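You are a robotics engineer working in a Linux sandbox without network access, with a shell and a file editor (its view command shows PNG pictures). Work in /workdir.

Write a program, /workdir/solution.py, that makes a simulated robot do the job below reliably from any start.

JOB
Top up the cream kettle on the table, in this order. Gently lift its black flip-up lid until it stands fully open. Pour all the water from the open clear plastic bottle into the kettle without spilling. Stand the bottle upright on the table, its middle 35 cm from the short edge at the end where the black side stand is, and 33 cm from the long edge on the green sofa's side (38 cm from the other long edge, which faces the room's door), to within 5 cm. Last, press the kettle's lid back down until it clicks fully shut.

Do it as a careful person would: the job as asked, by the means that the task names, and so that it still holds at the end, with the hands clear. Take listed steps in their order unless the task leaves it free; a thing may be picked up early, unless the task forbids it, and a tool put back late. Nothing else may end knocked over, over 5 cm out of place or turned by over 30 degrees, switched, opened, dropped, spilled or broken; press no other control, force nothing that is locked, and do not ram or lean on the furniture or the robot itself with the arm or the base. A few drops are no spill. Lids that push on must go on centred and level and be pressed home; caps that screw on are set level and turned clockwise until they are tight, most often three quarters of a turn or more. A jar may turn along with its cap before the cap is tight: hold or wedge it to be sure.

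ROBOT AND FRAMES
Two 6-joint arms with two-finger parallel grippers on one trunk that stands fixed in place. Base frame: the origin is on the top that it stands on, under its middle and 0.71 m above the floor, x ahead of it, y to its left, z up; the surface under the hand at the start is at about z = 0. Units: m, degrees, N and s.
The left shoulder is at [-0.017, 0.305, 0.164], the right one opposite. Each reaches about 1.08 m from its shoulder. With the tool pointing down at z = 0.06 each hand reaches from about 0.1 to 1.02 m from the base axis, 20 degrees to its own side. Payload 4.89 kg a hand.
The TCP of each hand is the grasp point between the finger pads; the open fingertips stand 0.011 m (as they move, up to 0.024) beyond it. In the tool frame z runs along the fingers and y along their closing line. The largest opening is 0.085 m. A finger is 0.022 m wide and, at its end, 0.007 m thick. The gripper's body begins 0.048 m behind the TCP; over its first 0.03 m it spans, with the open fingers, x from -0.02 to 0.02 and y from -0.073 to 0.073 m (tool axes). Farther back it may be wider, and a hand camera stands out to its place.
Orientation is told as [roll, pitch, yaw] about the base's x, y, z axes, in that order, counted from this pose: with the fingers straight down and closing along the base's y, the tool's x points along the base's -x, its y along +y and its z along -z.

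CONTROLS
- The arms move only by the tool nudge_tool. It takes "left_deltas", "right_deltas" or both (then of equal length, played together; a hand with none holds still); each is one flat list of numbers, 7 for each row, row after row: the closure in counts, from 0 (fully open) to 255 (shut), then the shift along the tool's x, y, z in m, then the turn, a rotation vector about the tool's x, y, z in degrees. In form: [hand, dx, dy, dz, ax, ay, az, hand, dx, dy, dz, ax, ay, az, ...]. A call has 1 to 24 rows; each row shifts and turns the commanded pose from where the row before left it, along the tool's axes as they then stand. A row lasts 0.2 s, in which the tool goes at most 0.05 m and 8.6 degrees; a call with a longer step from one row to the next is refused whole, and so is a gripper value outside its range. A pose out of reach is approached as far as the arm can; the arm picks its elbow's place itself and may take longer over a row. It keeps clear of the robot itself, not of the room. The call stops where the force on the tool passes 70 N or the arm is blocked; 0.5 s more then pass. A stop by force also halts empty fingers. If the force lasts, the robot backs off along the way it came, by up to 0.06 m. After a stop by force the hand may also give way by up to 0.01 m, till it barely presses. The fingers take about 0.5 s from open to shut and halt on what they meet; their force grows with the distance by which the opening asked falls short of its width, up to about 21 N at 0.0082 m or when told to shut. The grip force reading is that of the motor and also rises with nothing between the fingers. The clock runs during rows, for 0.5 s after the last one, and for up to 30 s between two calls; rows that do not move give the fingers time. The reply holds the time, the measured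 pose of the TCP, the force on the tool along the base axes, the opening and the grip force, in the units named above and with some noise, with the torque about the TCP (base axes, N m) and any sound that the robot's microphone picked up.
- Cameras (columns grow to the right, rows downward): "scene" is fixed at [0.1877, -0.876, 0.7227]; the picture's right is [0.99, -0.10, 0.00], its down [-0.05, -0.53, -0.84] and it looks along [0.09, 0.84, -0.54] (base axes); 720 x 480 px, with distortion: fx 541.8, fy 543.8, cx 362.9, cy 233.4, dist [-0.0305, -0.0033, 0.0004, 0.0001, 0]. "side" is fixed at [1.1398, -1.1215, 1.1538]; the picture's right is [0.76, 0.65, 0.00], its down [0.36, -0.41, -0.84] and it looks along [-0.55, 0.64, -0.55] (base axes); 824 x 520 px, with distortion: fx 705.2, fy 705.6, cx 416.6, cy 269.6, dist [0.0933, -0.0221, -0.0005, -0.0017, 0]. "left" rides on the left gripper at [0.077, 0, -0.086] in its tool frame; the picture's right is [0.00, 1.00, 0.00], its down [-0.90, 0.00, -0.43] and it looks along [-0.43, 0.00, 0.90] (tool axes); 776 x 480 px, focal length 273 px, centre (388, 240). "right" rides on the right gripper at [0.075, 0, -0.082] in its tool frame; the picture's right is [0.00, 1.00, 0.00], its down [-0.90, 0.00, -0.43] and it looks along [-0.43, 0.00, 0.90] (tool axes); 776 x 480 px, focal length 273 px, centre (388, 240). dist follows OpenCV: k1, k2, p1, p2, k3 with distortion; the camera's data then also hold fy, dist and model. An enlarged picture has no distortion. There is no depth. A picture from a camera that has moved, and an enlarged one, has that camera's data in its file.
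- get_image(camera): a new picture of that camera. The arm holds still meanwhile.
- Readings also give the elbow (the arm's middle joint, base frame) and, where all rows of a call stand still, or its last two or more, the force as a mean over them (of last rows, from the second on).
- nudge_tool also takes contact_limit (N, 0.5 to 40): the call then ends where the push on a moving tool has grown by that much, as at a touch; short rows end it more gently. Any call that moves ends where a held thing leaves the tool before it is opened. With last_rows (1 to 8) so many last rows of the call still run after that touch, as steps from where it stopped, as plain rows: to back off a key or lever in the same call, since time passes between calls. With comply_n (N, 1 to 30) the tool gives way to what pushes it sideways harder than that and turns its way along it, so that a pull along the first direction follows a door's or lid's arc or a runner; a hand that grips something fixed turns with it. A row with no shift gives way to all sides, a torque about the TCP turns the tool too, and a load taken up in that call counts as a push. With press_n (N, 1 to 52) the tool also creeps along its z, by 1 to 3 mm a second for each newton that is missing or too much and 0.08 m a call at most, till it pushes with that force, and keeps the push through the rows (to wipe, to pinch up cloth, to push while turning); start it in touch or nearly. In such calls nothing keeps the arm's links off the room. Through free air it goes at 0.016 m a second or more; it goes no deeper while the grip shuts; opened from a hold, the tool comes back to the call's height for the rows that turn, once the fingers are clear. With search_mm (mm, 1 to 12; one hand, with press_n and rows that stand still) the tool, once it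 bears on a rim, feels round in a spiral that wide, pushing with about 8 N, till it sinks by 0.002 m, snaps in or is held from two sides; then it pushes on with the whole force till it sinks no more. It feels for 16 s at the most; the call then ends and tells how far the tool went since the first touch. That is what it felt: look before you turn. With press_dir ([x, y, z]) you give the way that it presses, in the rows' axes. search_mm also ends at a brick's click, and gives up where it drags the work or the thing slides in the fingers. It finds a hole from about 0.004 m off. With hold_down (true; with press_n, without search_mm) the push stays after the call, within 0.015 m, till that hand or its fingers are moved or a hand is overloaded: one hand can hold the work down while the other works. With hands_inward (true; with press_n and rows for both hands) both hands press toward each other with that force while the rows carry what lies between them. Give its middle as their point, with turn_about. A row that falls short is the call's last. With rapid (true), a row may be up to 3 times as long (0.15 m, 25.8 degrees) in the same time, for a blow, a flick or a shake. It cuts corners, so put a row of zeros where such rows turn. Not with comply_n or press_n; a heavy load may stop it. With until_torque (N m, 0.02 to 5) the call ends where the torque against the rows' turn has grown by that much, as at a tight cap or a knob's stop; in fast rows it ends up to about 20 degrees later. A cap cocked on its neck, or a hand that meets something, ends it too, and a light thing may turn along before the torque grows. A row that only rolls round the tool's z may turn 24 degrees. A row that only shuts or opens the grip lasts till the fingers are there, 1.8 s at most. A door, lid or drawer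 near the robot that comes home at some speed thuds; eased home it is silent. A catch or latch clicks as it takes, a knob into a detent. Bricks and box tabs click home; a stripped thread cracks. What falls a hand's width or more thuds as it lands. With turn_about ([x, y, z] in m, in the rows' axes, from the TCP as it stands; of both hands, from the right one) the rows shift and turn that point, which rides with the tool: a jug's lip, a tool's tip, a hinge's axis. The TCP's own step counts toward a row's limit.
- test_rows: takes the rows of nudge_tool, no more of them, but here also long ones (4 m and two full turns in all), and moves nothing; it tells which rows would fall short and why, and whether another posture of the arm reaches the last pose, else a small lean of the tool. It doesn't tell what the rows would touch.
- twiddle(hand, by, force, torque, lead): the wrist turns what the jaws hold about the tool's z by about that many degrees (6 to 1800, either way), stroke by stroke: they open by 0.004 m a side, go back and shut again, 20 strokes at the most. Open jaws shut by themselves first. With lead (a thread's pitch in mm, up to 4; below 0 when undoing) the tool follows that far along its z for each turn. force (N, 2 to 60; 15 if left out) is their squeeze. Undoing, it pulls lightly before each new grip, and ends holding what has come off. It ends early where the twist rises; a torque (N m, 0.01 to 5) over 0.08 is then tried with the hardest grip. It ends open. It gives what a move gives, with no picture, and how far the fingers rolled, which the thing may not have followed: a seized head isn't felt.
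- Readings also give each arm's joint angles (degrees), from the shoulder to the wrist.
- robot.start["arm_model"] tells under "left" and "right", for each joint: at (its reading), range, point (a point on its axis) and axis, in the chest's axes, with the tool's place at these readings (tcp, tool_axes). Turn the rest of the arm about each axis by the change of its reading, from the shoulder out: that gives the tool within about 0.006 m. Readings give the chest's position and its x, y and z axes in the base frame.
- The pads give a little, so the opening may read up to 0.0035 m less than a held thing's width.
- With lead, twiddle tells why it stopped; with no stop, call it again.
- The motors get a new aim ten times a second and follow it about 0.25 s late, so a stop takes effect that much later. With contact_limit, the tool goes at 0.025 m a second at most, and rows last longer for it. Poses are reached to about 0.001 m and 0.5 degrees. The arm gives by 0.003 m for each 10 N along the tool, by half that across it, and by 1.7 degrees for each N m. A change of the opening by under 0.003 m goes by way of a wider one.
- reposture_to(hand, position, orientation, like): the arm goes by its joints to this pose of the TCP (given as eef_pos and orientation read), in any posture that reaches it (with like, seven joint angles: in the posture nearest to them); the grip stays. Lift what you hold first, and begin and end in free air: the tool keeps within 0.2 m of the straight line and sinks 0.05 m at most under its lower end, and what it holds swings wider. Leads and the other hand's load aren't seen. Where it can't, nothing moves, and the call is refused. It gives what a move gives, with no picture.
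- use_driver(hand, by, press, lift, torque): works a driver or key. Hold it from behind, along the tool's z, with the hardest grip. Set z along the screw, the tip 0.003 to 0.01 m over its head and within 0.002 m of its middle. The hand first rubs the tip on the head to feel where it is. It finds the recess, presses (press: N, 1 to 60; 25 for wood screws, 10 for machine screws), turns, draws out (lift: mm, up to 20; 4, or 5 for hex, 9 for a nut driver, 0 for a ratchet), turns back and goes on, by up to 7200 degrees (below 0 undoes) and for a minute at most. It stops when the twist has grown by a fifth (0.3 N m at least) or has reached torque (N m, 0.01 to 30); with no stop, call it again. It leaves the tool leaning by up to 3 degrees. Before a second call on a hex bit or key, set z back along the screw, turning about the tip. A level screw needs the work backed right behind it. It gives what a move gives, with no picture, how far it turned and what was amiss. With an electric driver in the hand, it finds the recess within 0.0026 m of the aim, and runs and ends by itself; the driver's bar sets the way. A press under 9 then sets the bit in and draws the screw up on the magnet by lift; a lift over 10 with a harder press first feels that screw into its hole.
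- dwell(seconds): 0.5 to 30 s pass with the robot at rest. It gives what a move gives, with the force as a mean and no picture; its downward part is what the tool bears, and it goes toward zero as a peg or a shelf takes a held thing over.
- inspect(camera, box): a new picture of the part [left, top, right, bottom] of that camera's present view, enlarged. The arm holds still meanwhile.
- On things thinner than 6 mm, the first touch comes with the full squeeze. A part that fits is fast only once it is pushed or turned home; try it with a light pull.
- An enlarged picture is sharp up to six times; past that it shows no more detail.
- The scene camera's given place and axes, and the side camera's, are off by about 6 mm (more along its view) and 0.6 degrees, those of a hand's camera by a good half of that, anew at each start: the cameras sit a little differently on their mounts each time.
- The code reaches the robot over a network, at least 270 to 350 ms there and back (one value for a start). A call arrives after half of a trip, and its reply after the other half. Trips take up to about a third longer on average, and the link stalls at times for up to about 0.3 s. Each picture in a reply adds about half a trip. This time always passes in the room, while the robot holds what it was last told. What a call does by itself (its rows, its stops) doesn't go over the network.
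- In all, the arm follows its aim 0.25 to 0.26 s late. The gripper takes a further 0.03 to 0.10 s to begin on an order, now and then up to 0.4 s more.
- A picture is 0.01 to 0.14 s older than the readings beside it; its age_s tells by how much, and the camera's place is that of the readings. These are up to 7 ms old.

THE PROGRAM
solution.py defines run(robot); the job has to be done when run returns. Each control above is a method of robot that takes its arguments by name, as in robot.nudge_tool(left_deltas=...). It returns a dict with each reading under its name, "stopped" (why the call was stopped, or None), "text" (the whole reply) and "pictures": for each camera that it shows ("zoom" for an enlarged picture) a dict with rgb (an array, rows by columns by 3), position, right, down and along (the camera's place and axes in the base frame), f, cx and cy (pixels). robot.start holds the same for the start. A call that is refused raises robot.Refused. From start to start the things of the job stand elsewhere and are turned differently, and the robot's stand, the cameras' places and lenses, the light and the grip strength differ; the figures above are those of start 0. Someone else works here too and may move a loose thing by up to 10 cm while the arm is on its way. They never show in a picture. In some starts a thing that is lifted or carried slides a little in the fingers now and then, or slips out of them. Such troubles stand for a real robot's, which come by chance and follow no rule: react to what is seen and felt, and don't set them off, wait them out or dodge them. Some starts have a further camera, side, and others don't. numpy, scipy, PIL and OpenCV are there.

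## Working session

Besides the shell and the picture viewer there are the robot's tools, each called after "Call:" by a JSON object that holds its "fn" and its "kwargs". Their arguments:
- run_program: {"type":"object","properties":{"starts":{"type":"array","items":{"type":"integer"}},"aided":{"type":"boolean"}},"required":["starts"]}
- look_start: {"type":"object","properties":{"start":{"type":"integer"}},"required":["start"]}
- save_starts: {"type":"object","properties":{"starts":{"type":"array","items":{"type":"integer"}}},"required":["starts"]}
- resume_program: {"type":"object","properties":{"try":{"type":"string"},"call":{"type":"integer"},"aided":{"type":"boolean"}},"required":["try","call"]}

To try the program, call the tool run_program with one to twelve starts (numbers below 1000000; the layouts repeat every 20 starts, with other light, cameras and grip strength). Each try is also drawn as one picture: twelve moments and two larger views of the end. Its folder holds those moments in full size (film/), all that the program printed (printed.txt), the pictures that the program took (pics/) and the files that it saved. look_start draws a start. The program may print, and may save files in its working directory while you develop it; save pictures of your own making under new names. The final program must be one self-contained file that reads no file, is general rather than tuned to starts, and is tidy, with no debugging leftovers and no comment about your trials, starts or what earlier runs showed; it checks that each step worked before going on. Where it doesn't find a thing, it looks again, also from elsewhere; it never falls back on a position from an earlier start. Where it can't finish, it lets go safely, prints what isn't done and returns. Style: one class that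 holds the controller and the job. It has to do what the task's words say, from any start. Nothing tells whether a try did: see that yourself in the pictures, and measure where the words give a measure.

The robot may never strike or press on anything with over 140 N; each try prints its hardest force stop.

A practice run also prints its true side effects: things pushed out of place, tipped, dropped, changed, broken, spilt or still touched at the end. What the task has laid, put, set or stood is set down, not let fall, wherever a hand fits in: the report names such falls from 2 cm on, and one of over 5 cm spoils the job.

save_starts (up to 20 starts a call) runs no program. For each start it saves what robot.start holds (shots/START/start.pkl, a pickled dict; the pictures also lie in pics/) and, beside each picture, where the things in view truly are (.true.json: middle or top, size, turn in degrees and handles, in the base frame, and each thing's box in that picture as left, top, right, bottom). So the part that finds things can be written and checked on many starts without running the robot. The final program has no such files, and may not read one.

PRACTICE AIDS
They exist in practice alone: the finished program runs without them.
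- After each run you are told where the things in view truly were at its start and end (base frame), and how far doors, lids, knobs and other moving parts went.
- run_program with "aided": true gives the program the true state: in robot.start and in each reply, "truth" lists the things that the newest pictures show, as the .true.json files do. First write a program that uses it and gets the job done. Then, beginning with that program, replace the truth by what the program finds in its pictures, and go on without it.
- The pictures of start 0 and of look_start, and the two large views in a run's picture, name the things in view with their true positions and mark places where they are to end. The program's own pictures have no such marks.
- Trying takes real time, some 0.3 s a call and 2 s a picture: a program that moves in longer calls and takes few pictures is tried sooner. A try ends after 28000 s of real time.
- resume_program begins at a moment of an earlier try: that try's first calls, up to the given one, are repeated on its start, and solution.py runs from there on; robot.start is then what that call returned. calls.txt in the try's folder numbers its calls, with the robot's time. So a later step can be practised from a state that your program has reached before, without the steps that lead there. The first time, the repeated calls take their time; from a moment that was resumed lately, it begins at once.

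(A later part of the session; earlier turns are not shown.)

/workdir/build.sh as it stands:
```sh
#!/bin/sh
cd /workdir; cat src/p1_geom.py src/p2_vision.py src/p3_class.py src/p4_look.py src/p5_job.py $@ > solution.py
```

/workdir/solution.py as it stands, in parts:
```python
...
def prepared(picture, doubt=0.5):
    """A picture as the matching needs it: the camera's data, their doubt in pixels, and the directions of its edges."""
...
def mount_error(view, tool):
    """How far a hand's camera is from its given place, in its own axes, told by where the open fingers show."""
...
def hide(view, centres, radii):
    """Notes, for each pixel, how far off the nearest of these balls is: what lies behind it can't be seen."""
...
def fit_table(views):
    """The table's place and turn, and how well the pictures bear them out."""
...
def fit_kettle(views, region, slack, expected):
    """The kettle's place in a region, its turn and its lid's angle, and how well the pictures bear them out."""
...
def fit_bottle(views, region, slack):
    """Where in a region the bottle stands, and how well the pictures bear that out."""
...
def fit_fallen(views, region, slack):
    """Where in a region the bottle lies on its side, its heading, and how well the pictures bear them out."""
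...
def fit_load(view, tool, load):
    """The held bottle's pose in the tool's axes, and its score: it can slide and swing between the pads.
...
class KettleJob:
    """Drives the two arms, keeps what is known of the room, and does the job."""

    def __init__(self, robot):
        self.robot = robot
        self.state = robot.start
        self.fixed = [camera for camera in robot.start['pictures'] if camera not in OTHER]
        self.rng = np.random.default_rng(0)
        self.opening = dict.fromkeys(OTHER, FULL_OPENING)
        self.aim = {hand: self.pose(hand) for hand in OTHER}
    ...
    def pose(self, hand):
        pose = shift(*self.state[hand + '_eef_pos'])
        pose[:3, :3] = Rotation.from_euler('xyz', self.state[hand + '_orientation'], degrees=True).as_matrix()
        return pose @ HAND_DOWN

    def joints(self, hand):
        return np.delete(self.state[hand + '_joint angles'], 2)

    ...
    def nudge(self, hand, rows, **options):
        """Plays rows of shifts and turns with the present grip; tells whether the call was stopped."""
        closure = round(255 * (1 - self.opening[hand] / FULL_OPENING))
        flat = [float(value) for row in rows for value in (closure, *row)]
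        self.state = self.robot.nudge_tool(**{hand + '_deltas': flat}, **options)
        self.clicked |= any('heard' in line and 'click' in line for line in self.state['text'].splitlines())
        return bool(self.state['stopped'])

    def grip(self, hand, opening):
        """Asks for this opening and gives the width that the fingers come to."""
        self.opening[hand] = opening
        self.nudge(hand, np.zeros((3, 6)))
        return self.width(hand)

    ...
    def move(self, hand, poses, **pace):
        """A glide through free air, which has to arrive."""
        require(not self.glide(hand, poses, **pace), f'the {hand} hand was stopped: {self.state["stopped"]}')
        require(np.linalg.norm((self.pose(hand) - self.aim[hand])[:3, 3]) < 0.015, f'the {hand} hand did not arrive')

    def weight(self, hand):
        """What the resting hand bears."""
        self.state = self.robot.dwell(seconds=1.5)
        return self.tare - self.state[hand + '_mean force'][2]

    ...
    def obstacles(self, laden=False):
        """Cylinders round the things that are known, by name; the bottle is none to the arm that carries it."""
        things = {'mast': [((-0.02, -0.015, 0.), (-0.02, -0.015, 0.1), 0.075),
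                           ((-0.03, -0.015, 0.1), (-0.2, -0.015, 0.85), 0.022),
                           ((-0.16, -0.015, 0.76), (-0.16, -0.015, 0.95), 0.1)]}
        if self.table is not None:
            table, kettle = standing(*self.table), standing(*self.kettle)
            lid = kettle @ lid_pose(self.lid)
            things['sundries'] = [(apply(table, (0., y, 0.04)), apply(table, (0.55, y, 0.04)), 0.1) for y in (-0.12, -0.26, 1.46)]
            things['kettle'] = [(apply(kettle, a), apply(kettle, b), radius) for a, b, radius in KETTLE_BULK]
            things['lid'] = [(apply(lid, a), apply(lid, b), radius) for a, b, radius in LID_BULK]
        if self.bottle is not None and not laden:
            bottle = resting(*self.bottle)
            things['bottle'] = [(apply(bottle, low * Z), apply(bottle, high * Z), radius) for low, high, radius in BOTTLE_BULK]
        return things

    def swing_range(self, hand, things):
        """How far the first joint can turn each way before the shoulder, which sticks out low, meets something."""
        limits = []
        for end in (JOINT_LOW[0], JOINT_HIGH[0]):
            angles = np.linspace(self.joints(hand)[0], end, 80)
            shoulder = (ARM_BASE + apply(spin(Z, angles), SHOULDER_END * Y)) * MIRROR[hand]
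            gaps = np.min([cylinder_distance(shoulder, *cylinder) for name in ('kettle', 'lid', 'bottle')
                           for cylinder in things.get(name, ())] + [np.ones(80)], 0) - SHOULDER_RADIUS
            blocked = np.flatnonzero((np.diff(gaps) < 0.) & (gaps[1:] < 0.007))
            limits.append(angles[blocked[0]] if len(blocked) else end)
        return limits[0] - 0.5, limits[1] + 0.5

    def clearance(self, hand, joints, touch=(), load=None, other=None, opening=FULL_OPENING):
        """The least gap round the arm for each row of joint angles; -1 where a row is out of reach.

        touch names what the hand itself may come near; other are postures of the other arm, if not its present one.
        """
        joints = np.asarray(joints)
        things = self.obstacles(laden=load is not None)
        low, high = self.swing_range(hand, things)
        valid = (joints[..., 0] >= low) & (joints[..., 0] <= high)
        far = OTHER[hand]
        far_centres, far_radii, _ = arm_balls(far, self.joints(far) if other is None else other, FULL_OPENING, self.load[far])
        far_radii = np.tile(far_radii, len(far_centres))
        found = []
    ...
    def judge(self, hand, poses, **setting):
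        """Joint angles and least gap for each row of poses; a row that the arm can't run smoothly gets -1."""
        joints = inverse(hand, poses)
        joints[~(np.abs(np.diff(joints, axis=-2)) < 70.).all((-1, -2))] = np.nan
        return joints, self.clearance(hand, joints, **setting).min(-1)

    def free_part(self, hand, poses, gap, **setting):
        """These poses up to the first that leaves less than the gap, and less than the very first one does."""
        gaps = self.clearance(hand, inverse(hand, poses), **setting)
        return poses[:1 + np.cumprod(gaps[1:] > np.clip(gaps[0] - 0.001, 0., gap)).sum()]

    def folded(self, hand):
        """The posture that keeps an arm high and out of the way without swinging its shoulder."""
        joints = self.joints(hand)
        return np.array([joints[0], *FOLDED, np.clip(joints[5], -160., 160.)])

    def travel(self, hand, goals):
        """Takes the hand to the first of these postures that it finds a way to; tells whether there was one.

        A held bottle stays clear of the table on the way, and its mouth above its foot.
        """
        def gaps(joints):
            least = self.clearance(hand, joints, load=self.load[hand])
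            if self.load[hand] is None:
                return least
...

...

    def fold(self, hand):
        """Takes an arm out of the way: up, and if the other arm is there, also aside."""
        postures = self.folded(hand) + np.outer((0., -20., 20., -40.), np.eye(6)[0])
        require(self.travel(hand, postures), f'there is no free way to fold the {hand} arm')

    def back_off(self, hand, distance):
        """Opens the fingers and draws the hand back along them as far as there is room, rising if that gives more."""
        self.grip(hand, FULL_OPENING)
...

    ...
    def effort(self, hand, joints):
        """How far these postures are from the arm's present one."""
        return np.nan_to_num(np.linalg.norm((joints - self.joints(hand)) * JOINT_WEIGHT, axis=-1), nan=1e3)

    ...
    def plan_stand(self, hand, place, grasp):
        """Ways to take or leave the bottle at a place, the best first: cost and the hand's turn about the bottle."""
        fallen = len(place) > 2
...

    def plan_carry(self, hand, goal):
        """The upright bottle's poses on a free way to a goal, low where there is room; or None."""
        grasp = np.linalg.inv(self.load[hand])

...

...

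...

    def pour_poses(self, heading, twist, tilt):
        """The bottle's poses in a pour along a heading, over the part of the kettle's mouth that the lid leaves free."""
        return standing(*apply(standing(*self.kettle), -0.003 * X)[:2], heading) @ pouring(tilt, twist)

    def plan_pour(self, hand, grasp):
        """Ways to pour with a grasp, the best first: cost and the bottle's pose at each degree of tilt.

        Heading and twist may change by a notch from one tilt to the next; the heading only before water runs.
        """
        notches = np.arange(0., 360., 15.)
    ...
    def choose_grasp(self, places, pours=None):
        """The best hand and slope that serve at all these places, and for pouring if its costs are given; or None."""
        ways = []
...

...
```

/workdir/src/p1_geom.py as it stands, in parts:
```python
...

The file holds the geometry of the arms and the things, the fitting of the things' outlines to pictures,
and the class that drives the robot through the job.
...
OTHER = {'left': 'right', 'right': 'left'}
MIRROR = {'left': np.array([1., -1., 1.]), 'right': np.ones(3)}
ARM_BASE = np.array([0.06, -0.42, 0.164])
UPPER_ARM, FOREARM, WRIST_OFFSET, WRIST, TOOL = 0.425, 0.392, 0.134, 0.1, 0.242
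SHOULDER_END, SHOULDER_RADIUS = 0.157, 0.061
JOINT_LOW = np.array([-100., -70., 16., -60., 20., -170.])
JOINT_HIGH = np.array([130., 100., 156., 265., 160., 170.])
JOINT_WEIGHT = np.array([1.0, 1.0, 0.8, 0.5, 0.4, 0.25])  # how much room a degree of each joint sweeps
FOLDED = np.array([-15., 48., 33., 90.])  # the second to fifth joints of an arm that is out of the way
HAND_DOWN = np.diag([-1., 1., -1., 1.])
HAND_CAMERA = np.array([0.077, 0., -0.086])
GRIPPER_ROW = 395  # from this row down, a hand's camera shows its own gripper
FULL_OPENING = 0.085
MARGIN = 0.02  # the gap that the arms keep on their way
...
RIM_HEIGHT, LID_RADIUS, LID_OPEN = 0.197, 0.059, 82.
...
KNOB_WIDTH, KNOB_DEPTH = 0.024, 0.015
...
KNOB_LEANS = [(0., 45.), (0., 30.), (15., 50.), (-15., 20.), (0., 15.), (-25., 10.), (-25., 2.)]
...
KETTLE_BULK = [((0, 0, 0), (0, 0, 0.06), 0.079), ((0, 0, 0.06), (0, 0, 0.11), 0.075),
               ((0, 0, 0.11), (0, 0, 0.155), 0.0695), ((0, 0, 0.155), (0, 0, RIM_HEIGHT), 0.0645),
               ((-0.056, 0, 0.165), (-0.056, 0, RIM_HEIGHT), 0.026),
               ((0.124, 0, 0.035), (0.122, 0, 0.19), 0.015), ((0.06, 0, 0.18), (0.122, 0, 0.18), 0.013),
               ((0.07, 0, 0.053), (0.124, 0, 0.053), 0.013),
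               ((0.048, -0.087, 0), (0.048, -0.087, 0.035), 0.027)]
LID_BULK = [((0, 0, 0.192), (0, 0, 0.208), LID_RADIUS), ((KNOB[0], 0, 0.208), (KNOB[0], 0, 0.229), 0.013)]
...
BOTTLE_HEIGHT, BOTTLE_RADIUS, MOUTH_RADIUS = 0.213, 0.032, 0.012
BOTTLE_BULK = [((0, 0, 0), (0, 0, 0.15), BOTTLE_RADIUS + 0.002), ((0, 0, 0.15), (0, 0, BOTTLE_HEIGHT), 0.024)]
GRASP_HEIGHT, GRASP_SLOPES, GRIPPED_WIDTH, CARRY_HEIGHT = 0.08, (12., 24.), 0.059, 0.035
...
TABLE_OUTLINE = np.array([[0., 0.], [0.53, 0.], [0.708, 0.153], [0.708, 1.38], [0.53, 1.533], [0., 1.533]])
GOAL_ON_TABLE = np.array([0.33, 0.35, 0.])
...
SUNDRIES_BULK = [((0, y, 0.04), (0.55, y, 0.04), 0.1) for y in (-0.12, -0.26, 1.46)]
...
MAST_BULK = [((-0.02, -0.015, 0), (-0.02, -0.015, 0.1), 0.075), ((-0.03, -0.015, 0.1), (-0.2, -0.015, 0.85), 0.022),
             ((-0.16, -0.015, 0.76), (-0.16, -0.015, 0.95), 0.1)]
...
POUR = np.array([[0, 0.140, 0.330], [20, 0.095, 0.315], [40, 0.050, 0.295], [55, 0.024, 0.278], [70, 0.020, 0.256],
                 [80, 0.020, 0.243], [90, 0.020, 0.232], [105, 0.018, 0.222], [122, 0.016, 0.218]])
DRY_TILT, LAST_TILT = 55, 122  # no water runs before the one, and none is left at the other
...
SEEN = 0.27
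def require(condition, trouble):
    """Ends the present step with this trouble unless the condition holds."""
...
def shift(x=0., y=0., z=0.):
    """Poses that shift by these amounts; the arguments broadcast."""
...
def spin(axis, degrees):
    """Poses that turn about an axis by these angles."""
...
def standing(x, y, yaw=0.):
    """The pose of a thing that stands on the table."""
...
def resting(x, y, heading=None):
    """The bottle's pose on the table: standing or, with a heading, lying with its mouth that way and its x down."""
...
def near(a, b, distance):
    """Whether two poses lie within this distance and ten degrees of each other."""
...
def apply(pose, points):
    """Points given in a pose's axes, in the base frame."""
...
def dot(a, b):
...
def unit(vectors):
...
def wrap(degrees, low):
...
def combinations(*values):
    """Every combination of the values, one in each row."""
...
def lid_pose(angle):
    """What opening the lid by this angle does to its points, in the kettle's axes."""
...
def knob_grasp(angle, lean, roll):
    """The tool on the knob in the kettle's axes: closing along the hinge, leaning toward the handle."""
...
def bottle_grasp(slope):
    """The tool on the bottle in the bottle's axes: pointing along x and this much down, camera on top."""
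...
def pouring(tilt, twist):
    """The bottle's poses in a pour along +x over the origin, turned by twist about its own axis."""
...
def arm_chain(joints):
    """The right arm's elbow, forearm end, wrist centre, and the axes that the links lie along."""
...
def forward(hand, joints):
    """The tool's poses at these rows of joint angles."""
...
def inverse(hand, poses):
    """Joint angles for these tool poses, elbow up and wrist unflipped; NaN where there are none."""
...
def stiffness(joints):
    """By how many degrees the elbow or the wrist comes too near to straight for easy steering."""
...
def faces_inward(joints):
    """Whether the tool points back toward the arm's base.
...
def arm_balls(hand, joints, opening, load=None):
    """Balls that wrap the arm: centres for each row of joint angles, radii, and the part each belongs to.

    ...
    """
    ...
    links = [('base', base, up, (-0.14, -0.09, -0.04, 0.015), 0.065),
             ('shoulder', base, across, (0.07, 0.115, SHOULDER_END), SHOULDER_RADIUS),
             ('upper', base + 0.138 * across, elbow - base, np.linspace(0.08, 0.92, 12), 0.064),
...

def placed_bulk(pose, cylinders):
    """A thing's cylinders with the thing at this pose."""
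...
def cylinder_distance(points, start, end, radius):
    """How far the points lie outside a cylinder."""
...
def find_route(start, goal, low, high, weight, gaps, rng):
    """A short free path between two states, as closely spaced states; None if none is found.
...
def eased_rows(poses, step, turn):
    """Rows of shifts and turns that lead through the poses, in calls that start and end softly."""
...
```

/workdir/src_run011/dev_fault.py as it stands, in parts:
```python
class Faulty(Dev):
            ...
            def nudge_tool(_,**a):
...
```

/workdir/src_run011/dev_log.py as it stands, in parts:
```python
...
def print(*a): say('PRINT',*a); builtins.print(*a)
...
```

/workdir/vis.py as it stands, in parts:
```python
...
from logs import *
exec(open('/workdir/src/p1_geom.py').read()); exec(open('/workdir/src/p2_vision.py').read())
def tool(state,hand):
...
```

```bash
cd /workdir && cat > src/p3_class.py <<'EOF'


class KettleJob:
    """Drives the two arms, keeps what is known of the room, and does the job."""

    def __init__(self, robot):
        self.robot = robot
        self.state = robot.start
        self.fixed_cameras = [camera for camera in robot.start['pictures'] if camera not in OTHER]
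        self.rng = np.random.default_rng(0)
        # For each hand: the opening and the pose last asked for, its camera's offset, and the held bottle's pose in it.
        self.opening = dict.fromkeys(OTHER, FULL_OPENING)
        self.aim = {hand: self.pose(hand) for hand in OTHER}
        self.mount = dict.fromkeys(OTHER)
        self.load = dict.fromkeys(OTHER)
        # Where the things were last seen: place and turn of the table and the kettle, place of the bottle unless held.
        self.table = self.kettle = self.bottle = self.taken_from = None
        self.lid = 0.
        # How far the job has come.
        self.tare = self.full_weight = 0.
        self.opened = self.poured = self.spilt = self.clicked = self.shut = self.cleared = False
        self.cannot_pour = None
        self.setbacks = 0

    # ---- Readings and moves

    def pose(self, hand):
        pose = shift(*self.state[hand + '_eef_pos'])
        pose[:3, :3] = Rotation.from_euler('xyz', self.state[hand + '_orientation'], degrees=True).as_matrix()
        return pose @ HAND_DOWN

    def joints(self, hand):
        """The arm's six joint angles; the third of the seven readings belongs to no joint."""
        return np.delete(self.state[hand + '_joint angles'], 2)

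    def width(self, hand):
        return self.state[hand + '_width']

    def borne(self, hand):
        """The downward force on the resting hand."""
        self.state = self.robot.dwell(seconds=1.5)
        return -self.state[hand + '_mean force'][2]

    def weight(self, hand):
        """What the held bottle weighs."""
        return self.borne(hand) - self.tare

    def nudge(self, hand, rows, **options):
        """Plays rows of shifts and turns with the present grip; tells whether the call was stopped."""
        closure = round(255 * (1 - self.opening[hand] / FULL_OPENING))
        flat = [float(value) for row in rows for value in (closure, *row)]
        self.state = self.robot.nudge_tool(**{hand + '_deltas': flat}, **options)
        self.clicked |= any('heard' in line and 'click' in line for line in self.state['text'].splitlines())
        return bool(self.state['stopped'])

    def grip(self, hand, opening):
        """Asks for this opening and gives the width that the fingers come to."""
        self.opening[hand] = opening
        self.nudge(hand, np.zeros((3, 6)))
        return self.width(hand)

    def glide(self, hand, poses, step=0.03, turn=6., touching=False, **options):
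        """Leads the tool through the poses, by at most step and turn in a row; tells whether it was stopped.

        While it touches something the arm gives a little, so the way then starts at the last aim.
        """
        start = self.aim[hand] if touching else self.pose(hand)
        poses = np.concatenate([[start], np.reshape(poses, (-1, 4, 4))])
        for rows in eased_rows(poses, step, turn):
            if self.nudge(hand, rows, **options):
                self.aim[hand] = self.pose(hand)
                return True
        self.aim[hand] = poses[-1]
        return False

    def move(self, hand, poses, **pace):
        """A glide through free air, which has to arrive."""
        stopped = self.glide(hand, poses, **pace)
        require(not stopped, f'the {hand} hand was stopped: {self.state["stopped"]}')
        require(np.linalg.norm((self.pose(hand) - self.aim[hand])[:3, 3]) < 0.015, f'the {hand} hand did not arrive')

    def settle(self, hand):
        """Makes up what the last move fell short by."""
        self.move(hand, self.aim[hand])

    # ---- Keeping clear

    def obstacles(self, laden=False):
        """Cylinders round the things that are known, by name; the bottle is none to the arm that carries it."""
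        things = {'mast': MAST_BULK}
        if self.table is not None:
            kettle = standing(*self.kettle)
            things['sundries'] = placed_bulk(standing(*self.table), SUNDRIES_BULK)
            things['kettle'] = placed_bulk(kettle, KETTLE_BULK)
            things['lid'] = placed_bulk(kettle @ lid_pose(self.lid), LID_BULK)
        if self.bottle is not None and not laden:
            things['bottle'] = placed_bulk(resting(*self.bottle), BOTTLE_BULK)
        return things

    def swing_range(self, hand, things):
        """How far the first joint can turn each way before the shoulder, which sticks out low, meets something."""
        cylinders = [cylinder for name in ('kettle', 'lid', 'bottle') for cylinder in things.get(name, ())]
        limits = []
        for end in (JOINT_LOW[0], JOINT_HIGH[0]):
            angles = np.linspace(self.joints(hand)[0], end, 80)
            shoulder = (ARM_BASE + apply(spin(Z, angles), SHOULDER_END * Y)) * MIRROR[hand]
            gaps = np.min([np.ones(80)] + [cylinder_distance(shoulder, *cylinder) for cylinder in cylinders], 0)
            blocked = np.flatnonzero((np.diff(gaps) < 0.) & (gaps[1:] < SHOULDER_RADIUS + 0.007))
            limits.append(angles[blocked[0]] if len(blocked) else end)
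        return limits[0] - 0.5, limits[1] + 0.5

    def clearance(self, hand, joints, touch=(), load=None, other=None, opening=FULL_OPENING):
        """The least gap round the arm for each row of joint angles; -1 where a row is out of reach.

        touch names what the hand itself may come near; other are postures of the other arm, if not its present one.
        """
        joints, things, far = np.asarray(joints), self.obstacles(laden=load is not None), OTHER[hand]
        low, high = self.swing_range(hand, things)
        valid = (joints[..., 0] >= low) & (joints[..., 0] <= high)
        far_arms, far_radii, _ = arm_balls(far, self.joints(far) if other is None else other, FULL_OPENING,
                                           self.load[far])
        found = []
        for chunk in np.array_split(joints[valid], valid.sum() * len(far_arms) // 1500 + 1):
            centres, radii, parts = arm_balls(hand, chunk, opening, load)
            gap = np.where(np.isin(parts, ('base', 'load')), 1., centres[..., 2])
            for name, cylinders in things.items():
                spared = np.isin(parts, ('base', 'shoulder', 'hand') if name in touch else ('base', 'shoulder'))
                for cylinder in cylinders:
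                    gap = np.where(spared, gap, np.minimum(gap, cylinder_distance(centres, *cylinder)))
            to_far = cdist(centres.reshape(-1, 3), far_arms.reshape(-1, 3)) - np.tile(far_radii, len(far_arms))
            gap = np.minimum(gap, to_far.min(1).reshape(gap.shape) - MARGIN) - radii
            found.append(np.minimum(gap.min(1), own_gap(chunk, centres, radii, parts)))
        gaps = np.full(valid.shape, -1.)
        gaps[valid] = np.concatenate(found)
        return gaps

    def judge(self, hand, poses, **setting):
        """Joint angles and least gap for each row of poses; a row that the arm can't run smoothly gets -1."""
        joints = inverse(hand, poses)
        joints[~(np.abs(np.diff(joints, axis=-2)) < 70.).all((-1, -2))] = np.nan
        return joints, self.clearance(hand, joints, **setting).min(-1)

    def free_part(self, hand, poses, gap, **setting):
        """These poses up to the first that leaves less than the gap, and less than the very first one does."""
        gaps = self.clearance(hand, inverse(hand, poses), **setting)
        return poses[:1 + np.cumprod(gaps[1:] > np.clip(gaps[0] - 0.001, 0., gap)).sum()]

    def folded(self, hand):
        """The posture that keeps an arm high and out of the way without swinging its shoulder."""
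        joints = self.joints(hand)
        return np.array([joints[0], *FOLDED, np.clip(joints[5], -160., 160.)])

    def travel(self, hand, goals):
        """Takes the hand to the first of these postures that it finds a way to; tells whether there was one.

        A held bottle stays clear of the table on the way, and its mouth above its foot.
        """
        def gaps(joints):
            least = self.clearance(hand, joints, load=self.load[hand])
            if self.load[hand] is None:
                return least
            foot, mouth = apply(forward(hand, joints) @ self.load[hand], [0. * Z, BOTTLE_HEIGHT * Z])[..., 2].T
            return np.min([least, foot - BOTTLE_RADIUS, MARGIN + mouth - foot], 0)

        for goal in np.reshape(goals, (-1, 6))[:4]:
            if np.abs(goal - self.joints(hand)).max() < 1.:
                return True
            path = find_route(self.joints(hand), goal, JOINT_LOW, JOINT_HIGH, JOINT_WEIGHT, gaps, self.rng)
            if path is not None:
                self.move(hand, forward(hand, path[1:]), step=0.035, turn=7.5)
                return True
        return False

    def fold(self, hand):
        """Takes an arm out of the way: up, and if the other arm is there, also aside."""
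        postures = self.folded(hand) + np.outer((0., -20., 20., -40.), np.eye(6)[0])
        require(self.travel(hand, postures), f'there is no free way to fold the {hand} arm')

    def back_off(self, hand, distance):
        """Opens the fingers and draws the hand back along them as far as there is room, rising if that gives more."""
        self.grip(hand, FULL_OPENING)
        along = np.linspace(0., distance, 13)
        lines = [shift(z=rise * along) @ self.pose(hand) @ shift(z=-along) for rise in (0., 0.5, 1.2)]
        ways = [self.free_part(hand, line, 0.6 * MARGIN, touch=('bottle', 'kettle', 'lid')) for line in lines]
        self.move(hand, max(ways, key=len), step=0.015)

    # ---- Choosing how to reach

    def effort(self, hand, joints):
        """How far these postures are from the arm's present one."""
        return np.nan_to_num(np.linalg.norm((joints - self.joints(hand)) * JOINT_WEIGHT, axis=-1), nan=1e3)

    def viewpoints(self, hand, target, other):
        """Postures from which the hand's camera sees a point past these postures of the other arm, the best first.

        After setbacks chance has a say, so that the next look is from elsewhere.
        """
        ring = np.arange(0., 360., 30.)
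        distance, slant, side, roll = combinations((0.3, 0.4, 0.52), (20., 35., 50., 65.), ring, ring).T
        cameras = shift(*target) @ spin(Z, side) @ spin(Y, slant) @ shift(z=distance)
        joints = inverse(hand, cameras @ HAND_DOWN @ spin(Z, roll) @ spin(Y, 12.) @ shift(*-HAND_CAMERA))
        gaps = self.clearance(hand, joints, other=other)
        sight = np.asarray(target) + np.linspace(0.2, 1., 12)[:, None, None] * (cameras[:, :3, 3] - target)
        arms, radii, _ = arm_balls(OTHER[hand], other, FULL_OPENING)
        past = [(cdist(sight.reshape(-1, 3), arm) - radii).min(1).reshape(12, -1).min(0) for arm in arms]
        chance = self.rng.uniform(0., 60. * min(self.setbacks, 2), len(gaps))
        cost = (self.effort(hand, joints) + 0.5 * slant + 200 * distance + chance
                - 1500 * np.minimum(gaps, 0.04) - 2500 * np.minimum(past, 0.07).mean(0))
        return joints[[i for i in np.argsort(cost) if gaps[i] > MARGIN]]

    def knob_pose(self, hold, angle):
        """The tool's poses on the knob at these angles of the lid; a hold is its leans at shut and open, and its roll."""
        leans, roll = hold
        return standing(*self.kettle) @ knob_grasp(angle, np.interp(angle, (0., LID_OPEN), leans), roll)

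    def plan_lid(self):
        """Ways to swing the lid by its knob, the best first: hand, hold, and the length of the straight run-up."""
        angles = np.array([0., 0., 20., 40., 60., LID_OPEN, LID_OPEN])
        ways = []
        for hand, leans, roll, run_up in product(OTHER, KNOB_LEANS, (0., 180.), (0.09, 0.05)):
            poses = self.knob_pose((leans, roll), angles) @ shift(z=[-run_up, 0., 0., 0., 0., 0., -run_up])
            joints, gap = self.judge(hand, poses, touch=('lid', 'kettle'), other=self.folded(OTHER[hand]), opening=0.05)
            if gap > MARGIN / 2:
                effort = self.effort(hand, joints[-1 if self.lid > LID_OPEN / 2 else 0])
                cost = 25 * KNOB_LEANS.index(leans) + 0.2 * effort - 4000 * min(gap, 0.035) - 3000 * run_up
                ways.append((cost, hand, (leans, roll), run_up))
        return [way[1:] for way in sorted(ways)]

    def plan_stand(self, hand, place, grasp):
        """Ways to take or leave the bottle at a place, the best first: cost and the hand's turn about the bottle."""
        fallen = len(place) > 2
        turns = np.zeros(1) if fallen else np.arange(0., 360., 7.5)
        tool = (resting(*place) @ spin(Z, turns) @ grasp)[:, None]
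        other = self.folded(OTHER[hand])
        present, self.bottle = self.bottle, place
        joints, empty = self.judge(hand, tool @ shift(z=[-0.12, -0.06, 0.]), touch=('bottle',), other=other)
        self.bottle = present
        _, laden = self.judge(hand, shift(z=[0., CARRY_HEIGHT]) @ tool, load=np.linalg.inv(grasp), other=other)
        gaps = np.where(fallen | faces_inward(joints[:, -1]), np.minimum(empty, laden + 0.007), -1.)
        cost = 2000 * np.maximum(0.035 - gaps, 0.) + stiffness(joints).max(-1) + 0.1 * np.abs(turns - 180.)
        return [(cost[i], turns[i]) for i in np.argsort(cost) if gaps[i] > 0.5 * MARGIN]

    def plan_carry(self, hand, goal):
        """The upright bottle's poses on a free way to a goal, low where there is room; or None."""
        def state(pose):
            turn = np.degrees(np.arctan2(pose[1, 0], pose[0, 0]))
            return np.array([*pose[:2, 3], max(pose[2, 3], CARRY_HEIGHT), wrap(turn, 0.)])

        def poses(states):
            return shift(*states.T[:3]) @ spin(Z, states.T[3])

        def gaps(states):
            joints = inverse(hand, poses(states) @ self.grasp(hand))
            joints[1:][~(np.abs(np.diff(joints, axis=0)) < 20.).all(1)] = np.nan
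            return self.clearance(hand, joints, load=self.load[hand])

        low = 0.1, max(self.table[1] + 0.1, -0.7), CARRY_HEIGHT, 0.
        high = self.table[0] + 0.68, 0.5, 0.3, 360.
        weight = np.array([150., 150., 250., 0.4])
        path = find_route(state(self.held_pose(hand)), state(goal), low, high, weight, gaps, self.rng)
        return None if path is None else poses(path)

    def pour_poses(self, heading, twist, tilt):
        """The bottle's poses in a pour along a heading, over the part of the kettle's mouth that the lid leaves free."""
        return standing(*apply(standing(*self.kettle), -0.003 * X)[:2], heading) @ pouring(tilt, twist)

    def plan_pour(self, hand, grasp):
        """Ways to pour with a grasp, the best first: cost and the bottle's pose at each degree of tilt.

        Heading and twist may change by a notch from one tilt to the next; the heading only before water runs.
        """
        notch = 15.
        notches = np.arange(0., 360., notch)
        setting = dict(load=np.linalg.inv(grasp), other=self.folded(OTHER[hand]), opening=2 * BOTTLE_RADIUS)
        joints = inverse(hand, self.pour_poses(notches[:, None, None], notches[:, None], POUR[:, 0]) @ grasp)
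        gaps = self.clearance(hand, joints, **setting)
        pitching = np.cos(np.radians(notches[:, None])) ** 2
        cost = 1500 * np.maximum(0.018 - gaps, 0.) + 0.3 * stiffness(joints) + 3 * pitching
        cost[gaps < 0.55 * MARGIN] = np.inf
        total, choices = np.where(faces_inward(joints[:, :, 0]), cost[..., 0], np.inf), []
        if self.load[hand] is not None:
            total = total + 0.25 * self.effort(hand, joints[:, :, 0])
        for level in range(1, len(POUR)):
            steps = [(a, b) for a in (0, -1, 1) for b in (0, -1, 1) if a == 0 or POUR[level, 0] <= DRY_TILT]
            totals = []
            for step in steps:
                jump = np.abs(np.roll(joints[:, :, level - 1], step, (0, 1)) - joints[:, :, level]).max(-1)
                change = 5 * np.abs(step).sum() + np.where(jump < 60., 0.05 * jump, np.inf)
                totals.append(np.roll(total, step, (0, 1)) + change)
            total = np.min(totals, 0) + cost[..., level]
            choices.append(np.array(steps)[np.argmin(totals, 0)])
        ways, tilts = [], np.arange(LAST_TILT + 1)
        for end in np.argsort(total, None)[:12]:
            if np.isfinite(total.flat[end]):
                cells = [np.array(np.unravel_index(end, total.shape))]
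                for choice in reversed(choices):
                    cells.insert(0, cells[0] - choice[tuple(cells[0] % len(notches))])
                heading, twist = (np.interp(tilts, POUR[:, 0], notch * counts) for counts in np.transpose(cells))
                poses = self.pour_poses(heading, twist, tilts)
                if self.judge(hand, poses @ grasp, **setting)[1] > 0.45 * MARGIN:
                    ways.append((total.flat[end], poses))
        return ways

    def choose_grasp(self, places, pours=None):
        """The best hand and slope that serve at all these places, and for pouring if its costs are given; or None."""
        ways = []
        for hand, slope in product(OTHER, GRASP_SLOPES):
            if pours is None or (hand, slope) in pours:
                stands = [self.plan_stand(hand, place, bottle_grasp(slope)) for place in places]
                if all(stands):
                    cost = sum(way[0][0] for way in stands) + (pours[hand, slope] if pours else 0.)
                    ways.append((cost + slope, hand, slope))
        return min(ways)[1:] if ways else None

    def goals(self):
        """The place where the bottle is to stand, then places just beside it, for when there is no room for the arm."""
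        beside = apply(spin(Z, (-45., -90., 0., 45., -135.)), 0.025 * X)
        return list(apply(standing(*self.table), GOAL_ON_TABLE + np.vstack([np.zeros(3), beside]))[:, :2])

    def spare_places(self):
        """Free places on the table where the bottle could change hands, those between the arms first."""
        places = combinations((0.42, 0.34, 0.5), (-0.1, 0., -0.2, 0.1, -0.3, 0.2, -0.4))
        return [place for place in sorted(places, key=lambda place: abs(place[1] + 0.08) + abs(place[0] - 0.42))
                if np.linalg.norm(place - self.kettle[:2]) > 0.22 and place[0] < self.table[0] + 0.63]
EOF
python3 - <<'EOF'
p='/workdir/src/p1_geom.py'; s=open(p).read()
s=s.replace('''def placed_bulk(pose, cylinders):''','''def own_gap(joints, centres, radii, parts):
    """The least gap between an arm's own balls; it also counts as small where the wrist comes over the base."""
    _, _, wrist, across, *_ = arm_chain(joints)
    least = dot(wrist - ARM_BASE, np.cross(across, Z)) - 0.07
    for outer, inner in ((('wrist 2', 'wrist 3', 'hand', 'load'), ('base', 'shoulder', 'upper')),
                         (('hand', 'load'), ('elbow', 'forearm', 'wrist 1'))):
        outer, inner = np.isin(parts, outer), np.isin(parts, inner)
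        apart = np.linalg.norm(centres[:, outer, None] - centres[:, None, inner], axis=-1)
        least = np.minimum(least, (apart - radii[outer, None] - radii[inner]).min((1, 2)))
    return least


def placed_bulk(pose, cylinders):''')
open(p,'w').write(s)
p='/workdir/src/p3_class.py'; s=open(p).read()
s=s.replace('''    def borne(self, hand):''','''    def held_pose(self, hand):
        """The held bottle's pose."""
        return self.pose(hand) @ self.load[hand]

    def grasp(self, hand):
        """The tool's pose in the held bottle's axes."""
        return np.linalg.inv(self.load[hand])

    def borne(self, hand):''')
open(p,'w').write(s)
EOF
cat > src/p4_look.py <<'EOF'

    # ---- Looking

    def view(self, camera, screened=True):
        """A new picture, ready for matching: a hand's camera at its true place, and what the arms hide left out."""
        picture = self.robot.get_image(camera=camera)['pictures'][camera]
        view = prepared(picture, 0.5 if camera in OTHER else 3.)
        if camera in OTHER:
            if self.mount[camera] is None and self.width(camera) > FULL_OPENING - 0.001:
                self.mount[camera] = mount_error(view, self.pose(camera))
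            if self.mount[camera] is not None:
                view['position'] += self.mount[camera] @ view['axes']
        if screened:
            for hand in OTHER:
                centres, radii, _ = arm_balls(hand, self.joints(hand), self.width(hand), self.load[hand])
                hide(view, centres[0], radii)
        return view

    def turn_wrist(self, hand, lean, turn):
        """Points the hand forward by lean and sideways by turn, as far as there is room; the wrist keeps its place."""
        start = self.pose(hand) @ shift(z=-TOOL)
        goal = spin(Z, turn) @ spin(Y, lean) @ HAND_DOWN
        change = Rotation.from_matrix(start[:3, :3].T @ goal[:3, :3]).as_rotvec(degrees=True)
        poses = start @ spin(unit(change), np.linspace(0., np.linalg.norm(change), 16)) @ shift(z=TOOL)
        high = np.cumprod(poses[:, 2, 3] >= min(poses[0, 2, 3], 0.36)).sum()
        self.move(hand, self.free_part(hand, poses[:high], MARGIN))

    def survey(self):
        """Finds the table, the kettle and the bottle: with the hands' cameras, which are more exact, else with all.

        Only the wrists turn for it, as a shoulder could hit what is not yet found.
        """
        latest = [self.view(hand) for hand in OTHER]
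        for lean, turn in ((32., 0.), (0., 60.), (-25., 0.), (0., -60.), (15., 0.)):
            for hand in OTHER:
                self.turn_wrist(hand, lean, turn)
            earlier, latest = latest, [self.view(hand) for hand in OTHER]
            views = earlier + latest
            if self.see_all(views) or self.see_all(views + [self.view(camera) for camera in self.fixed_cameras]):
                return
        raise RuntimeError('the table, the kettle and the bottle were not all found')

    def see_all(self, views):
        """Looks for the table, and all over it for the kettle and the bottle; tells whether all three are there."""
        table, table_score = fit_table(views)
        top = table[:2] + 0.025, table[:2] + TABLE_OUTLINE.max(0) - 0.025
        kettle, kettle_score = fit_kettle(views, top, 0.0015, (*np.mean(top, 0), 0., self.lid))
        bottle, bottle_score = self.sight_bottle(views, top, 0.0015)
        seen = min(table_score - 0.08, kettle_score - 0.03, bottle_score + 0.03) > SEEN
        if seen:
            self.table, self.bottle = table, bottle
            self.note_kettle(kettle)
        return seen

    def note_kettle(self, found):
        """Takes a fit over; a lid that looks nearly open or nearly shut is taken to be at that stop."""
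        self.kettle = found[:3]
        self.lid = LID_OPEN if found[3] > LID_OPEN - 8. else 0. if found[3] < 4. else found[3]

    def sight_kettle(self, hand, reach):
        """The kettle's place, turn and lid angle as a hand's camera sees them round its last place, and their score."""
        region = self.kettle[:2] - reach, self.kettle[:2] + reach
        return fit_kettle([self.view(hand)], region, 0.0008, (*self.kettle, self.lid))

    def see_kettle(self, hand, reach=0.02):
        """Looks for the kettle round its last place; tells whether it is there."""
        found, score = self.sight_kettle(hand, reach)
        if score > SEEN:
            self.note_kettle(found)
        return score > SEEN

    def watch_kettle(self, hand):
        """Makes sure that the kettle is not seen to have moved; tells whether it is seen in its place.

        A glimpse does for that, if nothing round about looks more like it.
        """
        found, score = self.sight_kettle(hand, 0.12)
        stays = np.linalg.norm(found[:2] - self.kettle[:2]) < 0.012 and found[3] > 0.7 * LID_OPEN
        require(stays or score < SEEN, 'the kettle or its lid has been moved')
        return stays and score > 0.6 * SEEN

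    def sight_bottle(self, views, region, slack):
        """The bottle's place in a region and its score. Once handled it may lie on its side: then with a heading."""
        found = fit_bottle(views, region, slack)
        if self.taken_from is not None and found[1] < 1.3 * SEEN:
            found = max(found, fit_fallen(views, region, slack), key=lambda fit: fit[1])
        return found

    def see_bottle(self, hand, reach=0.02):
        """Looks for the bottle round its last place; tells whether it is there."""
        region = self.bottle[:2] - reach, self.bottle[:2] + reach
        place, score = self.sight_bottle([self.view(hand)], region, 0.0008)
        if score > SEEN:
            self.bottle = place
        return score > SEEN

    def see_load(self, hand):
        """Looks how the bottle sits in the fingers; tells whether it still does."""
        view = self.view(hand, screened=False)
        view['screen'][GRIPPER_ROW:] = 0.
        load, score = fit_load(view, self.pose(hand), self.load[hand])
        held = self.has_bottle(hand) and score > 0.6 * SEEN
        if held:
            self.load[hand] = load
        return held

    def search(self, see, target, reach):
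        """Looks for a thing round a point: from where the hands are, then from other sides, then all over the table."""
        hands = sorted(OTHER, key=lambda hand: np.linalg.norm(self.pose(hand)[:3, 3] - target))
        if any(see(hand, reach) for hand in hands):
            return
        for hand in 2 * hands:
            self.fold(OTHER[hand])
            if self.travel(hand, self.viewpoints(hand, target, self.joints(OTHER[hand]))) and see(hand, reach):
                return
        for hand in hands:
            self.fold(hand)
        self.survey()

    def find_kettle(self):
        self.search(self.see_kettle, (*self.kettle[:2], RIM_HEIGHT), 0.13)

    def find_bottle(self):
        self.search(self.see_bottle, (*self.bottle[:2], BOTTLE_HEIGHT / 2), 0.2)
EOF
cat > src/p5_job.py <<'EOF'

    # ---- The lid

    def has_knob(self, hand):
        return abs(self.width(hand) - KNOB_WIDTH) < 0.0025

    def take_knob(self):
        """Pinches the lid's knob, with a new look at each stage of the approach; gives the way that it took."""
        for hand, hold, run_up in self.plan_lid()[:3]:
            self.fold(OTHER[hand])
            if self.travel(hand, inverse(hand, self.knob_pose(hold, self.lid) @ shift(z=-run_up))):
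                break
        else:
            raise RuntimeError('neither hand has a free way to the lid')
        for back, opening, leeway in ((0.035, FULL_OPENING, 0.02), (0., 0.05, 0.008)):
            expected = self.knob_pose(hold, self.lid)
            require(self.see_kettle(hand) and near(self.knob_pose(hold, self.lid), expected, leeway),
                    'the knob is not where it was')
            self.opening[hand] = opening
            self.move(hand, self.knob_pose(hold, self.lid) @ shift(z=-back), step=0.012)
        self.settle(hand)
        self.grip(hand, KNOB_WIDTH - 0.0035)
        require(self.has_knob(hand), 'the fingers missed the knob')
        return hand, hold, run_up

    def swing_lid(self, hand, hold, angles):
        """Leads the pinched knob through these angles, giving way to what pushes across its arc."""
        give, reached = np.zeros(3), self.lid
        for angle in angles:
            path = self.knob_pose(hold, np.linspace(reached, angle, 8)[1:])
            stopped = self.glide(hand, shift(*give) @ path, step=0.004, turn=3., touching=True)
            require(not stopped and self.has_knob(hand), 'the knob left the fingers')
            reached, self.lid = angle, float(np.clip(angle, 0., LID_OPEN))
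            force = np.array(self.state[hand + '_force'])
            require(np.linalg.norm(force) < 25., 'the lid does not follow')
            along = unit((self.knob_pose(hold, angle + 1.) - path[-1])[:3, 3])
            give = np.clip(give + 0.0002 * (force - (force @ along) * along), -0.006, 0.006)

    def open_lid(self):
        """Lifts the lid by its knob up to its stop, and sees that it stays there."""
        hand, hold, _ = self.take_knob()
        angles = 8., 22., 36., 50., 64., 76., LID_OPEN + 2.
        self.swing_lid(hand, hold, [angle for angle in angles if angle > self.lid])
        self.back_off(hand, 0.07)
        require(self.see_kettle(hand) and self.lid == LID_OPEN, 'the lid does not stand open')
        self.opened = True

    def shut_lid(self):
        """Leads the lid down by its knob, presses it home with the fingertips, and sees that it stays shut."""
        hand, hold, run_up = self.take_knob()
        self.clicked = False
        angles = 68., 54., 40., 26., 12., 4., -1.
        self.swing_lid(hand, hold, [angle for angle in angles if angle < self.lid])
        self.grip(hand, 0.05)
        pinch = self.knob_pose(hold, 0.)
        self.move(hand, shift(z=0.03) @ pinch, step=0.012)
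        self.grip(hand, 0.)
        touched = self.glide(hand, shift(z=0.008) @ pinch, step=0.001, contact_limit=8.)
        home = touched and self.pose(hand)[2, 3] - pinch[2, 3] < 0.018
        self.move(hand, shift(z=run_up) @ pinch, step=0.015)
        self.grip(hand, FULL_OPENING)
        require((self.clicked or home) and self.see_kettle(hand) and self.lid == 0., 'the lid did not click shut')
        self.shut = True

    # ---- The bottle

    def has_bottle(self, hand):
        return abs(self.width(hand) - GRIPPED_WIDTH) < 0.008

    def take_bottle(self, hand, slope):
        """Comes down before the bottle, grips it and lifts it, with a new look at each stage of the approach."""
        self.fold(OTHER[hand])
        for _, turn in self.plan_stand(hand, self.bottle, bottle_grasp(slope))[:4]:
            grasp = spin(Z, turn) @ bottle_grasp(slope)
            above = shift(z=np.linspace(0., 0.16, 9)) @ resting(*self.bottle) @ grasp @ shift(z=-0.12)
            if self.travel(hand, inverse(hand, self.free_part(hand, above, 0.6 * MARGIN)[-1])):
                break
        else:
            raise RuntimeError(f'the {hand} hand has no free way to the bottle')
        for back, step in ((0.12, 0.02), (0.06, 0.012), (0., 0.012)):
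            expected = resting(*self.bottle) @ grasp
            require(self.see_bottle(hand) and near(resting(*self.bottle) @ grasp, expected, 0.012),
                    'the bottle is not where it was')
            self.move(hand, resting(*self.bottle) @ grasp @ shift(z=-back), step=step)
        self.settle(hand)
        self.tare = self.borne(hand)
        self.grip(hand, 2 * BOTTLE_RADIUS + 0.008)
        self.grip(hand, 0.)
        require(self.has_bottle(hand), 'the fingers missed the bottle')
        self.spilt |= len(self.bottle) > 2 and not self.poured
        self.load[hand], self.taken_from, self.bottle = np.linalg.inv(bottle_grasp(slope)), self.bottle[:2], None
        self.move(hand, shift(z=CARRY_HEIGHT) @ self.aim[hand], step=0.008)
        require(self.see_load(hand), 'the bottle did not come up with the hand')

    def fetch_bottle(self, choose):
        """Takes the bottle with the hand and slope that choose gives for its place; gives that hand.

        If there is none, the bottle is first moved to a spare place for which there is one.
        """
        if not choose(self.bottle):
            places = [spot for spot in self.spare_places() if choose(spot) and self.choose_grasp([self.bottle, spot])]
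            require(places, 'neither hand can take the bottle where it has to go')
            hand, slope = self.choose_grasp([self.bottle, places[0]])
            self.take_bottle(hand, slope)
            self.stand_bottle(hand, places)
        way = choose(self.bottle)
        require(way, 'neither hand can take the bottle')
        hand, slope = way
        self.take_bottle(hand, slope)
        return hand

    def hold_upright(self, hand):
        """Turns the held bottle upright over a free place, unless it is upright already."""
        if self.held_pose(hand)[2, 2] < 0.9:
            poses = [shift(z=0.09) @ standing(*place, turn) @ self.grasp(hand)
                     for place in [self.taken_from, *self.spare_places()[:8]]
                     for _, turn in self.plan_stand(hand, place, self.grasp(hand))[:1]]
            require(poses and self.travel(hand, inverse(hand, np.array(poses))),
                    'there is no free way to turn the bottle upright')

    def lead(self, hand, poses, **pace):
        """Leads the held bottle through these poses, allowing for how it sits in the fingers now."""
        require(self.see_load(hand), 'the bottle has slipped')
        tool = poses @ self.grasp(hand)
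        _, gap = self.judge(hand, tool, load=self.load[hand], opening=2 * BOTTLE_RADIUS)
        require(gap > 0., 'the bottle has slid so that its way is no longer free')
        self.move(hand, tool, **pace)

    def carry(self, hand, poses, watcher=None):
        """Carries the upright bottle through these poses, with looks at it and, by a watching hand, at the kettle."""
        for leg in np.array_split(poses, len(poses) // 22 + 1):
            if watcher:
                self.watch_kettle(watcher)
            self.lead(hand, leg, step=0.022, turn=5.)

    def stand_bottle(self, hand, places):
        """Carries the held bottle to the first of these places that it has a way to, sets it down and sees it stand."""
        self.hold_upright(hand)
        for pose in (standing(*place, turn) for place in places
                     for _, turn in self.plan_stand(hand, place, self.grasp(hand))[:3]):
            path = self.plan_carry(hand, pose)
            if path is not None:
                break
        else:
            raise RuntimeError('there is no free way to set the bottle down')
        self.carry(hand, path)
        self.lead(hand, shift(z=[CARRY_HEIGHT, 0.014]) @ pose, step=0.006, turn=3.)
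        self.release(hand)
        require(self.see_bottle(hand) and len(self.bottle) == 2, 'the bottle is not seen to stand where it was put')

    def release(self, hand):
        """Lowers what is in the fingers till it meets the table, eases them off it and draws them away."""
        if self.width(hand) > MOUTH_RADIUS:
            down = shift(z=np.linspace(0., -self.held_pose(hand)[2, 3] - 0.02, 20)) @ self.pose(hand)
            lowest = self.free_part(hand, down, 0., load=self.load[hand])[-1]
            require(self.glide(hand, lowest, step=0.0012, contact_limit=2.5), 'the bottle did not meet the table')
        self.bottle, self.load[hand] = self.held_pose(hand)[:2, 3], None
        self.grip(hand, 2 * BOTTLE_RADIUS + 0.006)
        self.back_off(hand, 0.12)

    def tip_out(self, hand, poses):
        """Tips the bottle through a pour's poses, waits till it gets no lighter, and tips it back in any case."""
        tilt = 0
        try:
            for further in (30, DRY_TILT, 75, 85, 95, 105, LAST_TILT):
                if tilt == DRY_TILT:
                    self.watch_kettle(OTHER[hand])
                turn = 3. if tilt < DRY_TILT else 1.2
                self.lead(hand, poses[tilt:further + 1], step=0.005 * turn, turn=turn)
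                tilt = further
                if tilt > DRY_TILT:
                    weight = self.weight(hand)
            for _ in range(4):
                before, weight = weight, self.weight(hand)
                if weight > before - 0.15:
                    break
            self.see_load(hand)
        finally:
            self.move(hand, poses[tilt::-1] @ self.grasp(hand), step=0.02, turn=4.)

    def pour(self, hand):
        """Carries the held bottle to the kettle and empties it there, while the other hand's camera watches."""
        watcher = OTHER[hand]
        self.hold_upright(hand)
        for _, poses in self.plan_pour(hand, self.grasp(hand))[:4]:
            path = self.plan_carry(hand, poses[0])
            if path is not None:
                break
        else:
            self.cannot_pour = hand
            raise RuntimeError(f'the {hand} hand has no free way to pour')
        postures = inverse(hand, np.concatenate([path[::6], poses[::15], poses[-1:]]) @ self.grasp(hand))
        self.travel(watcher, self.viewpoints(watcher, (*self.kettle[:2], RIM_HEIGHT), postures))
        self.carry(hand, path, watcher)
        require(self.watch_kettle(watcher) or self.watch_kettle(hand), 'the kettle is not seen beside the bottle')
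        require(self.grasp(hand)[2, 3] < GRASP_HEIGHT + 0.03, 'the bottle has slid too far down to pour')
        self.full_weight = max(self.full_weight, self.weight(hand))
        self.tip_out(hand, poses)
        require(self.weight(hand) < max(self.full_weight - 0.4, 0.5), 'the bottle has not become lighter')
        self.poured = True
        self.fold(watcher)

    def empty_bottle(self):
        """Takes the bottle, pours it out and stands it down, at its goal if the same hand can reach that."""
        costs = {(hand, slope): ways[0][0] for hand, slope in product(OTHER, GRASP_SLOPES)
                 if (ways := self.plan_pour(hand, bottle_grasp(slope)))}
        costs = {(hand, slope): cost for (hand, slope), cost in costs.items() if hand != self.cannot_pour} or costs
        goal = self.goals()[0]
        hand = self.fetch_bottle(lambda at: self.choose_grasp([at, goal], costs) or self.choose_grasp([at], costs))
        self.pour(hand)
        self.stand_bottle(hand, [*self.goals(), *self.spare_places(), self.taken_from])

    def place_bottle(self):
        """Takes the empty bottle from where it is to its goal."""
        goals = [goal for goal in self.goals() if self.choose_grasp([goal])]
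        require(goals, 'neither hand can reach the place for the bottle')
        hand = self.fetch_bottle(lambda at: self.choose_grasp([at, goals[0]]))
        self.stand_bottle(hand, goals)

    # ---- The job

    def clear_hands(self):
        """Takes both arms out of the way and has a last look at the bottle."""
        for hand in OTHER:
            self.fold(hand)
        self.find_bottle()
        for hand in OTHER:
            self.fold(hand)
        self.cleared = True

    def let_go(self):
        """Sets down the bottle if a hand still holds it, and takes the fingers off whatever they are at."""
        for hand in OTHER:
            if self.load[hand] is not None and self.see_load(hand):
                self.fold(OTHER[hand])
                goals = self.goals() if self.poured else []
                self.stand_bottle(hand, [*goals, self.taken_from, *self.spare_places()])
            elif self.load[hand] is not None:
                self.release(hand)
            elif self.opening[hand] < FULL_OPENING or self.clearance(hand, [self.joints(hand)])[0] < 2 * MARGIN:
                self.back_off(hand, 0.08)

    def recover(self):
        """After a setback: lets go and finds the things anew."""
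        self.let_go()
        if self.table is not None:
            self.find_kettle()
            self.find_bottle()

    def steps_left(self):
        """The steps that are not done, in their order, as words and method."""
        placed = (self.poured and self.bottle is not None
                  and near(resting(*self.bottle), standing(*self.goals()[0]), 0.035))
        steps = [(self.table is not None, 'find the things', self.survey),
                 (self.poured or (self.opened and self.lid == LID_OPEN), 'open the lid', self.open_lid),
                 (self.poured, 'pour the water', self.empty_bottle),
                 (placed, 'stand the bottle at its place', self.place_bottle),
                 (self.shut, 'press the lid shut', self.shut_lid),
                 (self.shut and placed and self.cleared, 'take the hands away', self.clear_hands)]
        return [(words, method) for done, words, method in steps if not done]

    def attempt(self, action):
        """Runs an action; tells whether it went through without a setback."""
        try:
            action()
        except (RuntimeError, self.robot.Refused) as trouble:
            print(f'Setback: {trouble}.')
            self.setbacks, self.cleared = self.setbacks + 1, False
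            return False
        return True

    def run(self):
        """Does the first step that is left, again and again; after a setback it first recovers."""
        calm = True
        for _ in range(30):
            if self.setbacks > 8 or (calm and not self.steps_left()):
                break
            calm = self.attempt(self.steps_left()[0][1] if calm else self.recover)
        if self.steps_left():
            self.attempt(self.let_go)
        undone = [words for words, _ in self.steps_left()]
        if self.spilt:
            undone.append('pour without spilling, as the bottle fell over with water in it')
        if undone:
            print('Not done: ' + '; '.join(undone) + '.')
        else:
            print('Done: the water is in the kettle, the bottle stands at its place and the lid is shut.')


def run(robot):
    KettleJob(robot).run()
EOF
./build.sh; awk 'length>120{print FILENAME": "FNR": "length": "$0}' solution.py; wc -l solution.py; python3 -c "import ast;ast.parse(open('/workdir/solution.py').read())"
```

```text
solution.py: 832: 122:         """The tool's poses on the knob at these angles of the lid; a hold is its leans at shut and open, and its roll."""
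solution.py: 884: 121:         """The bottle's poses in a pour along a heading, over the part of the kettle's mouth that the lid leaves free."""
1359 solution.py
```

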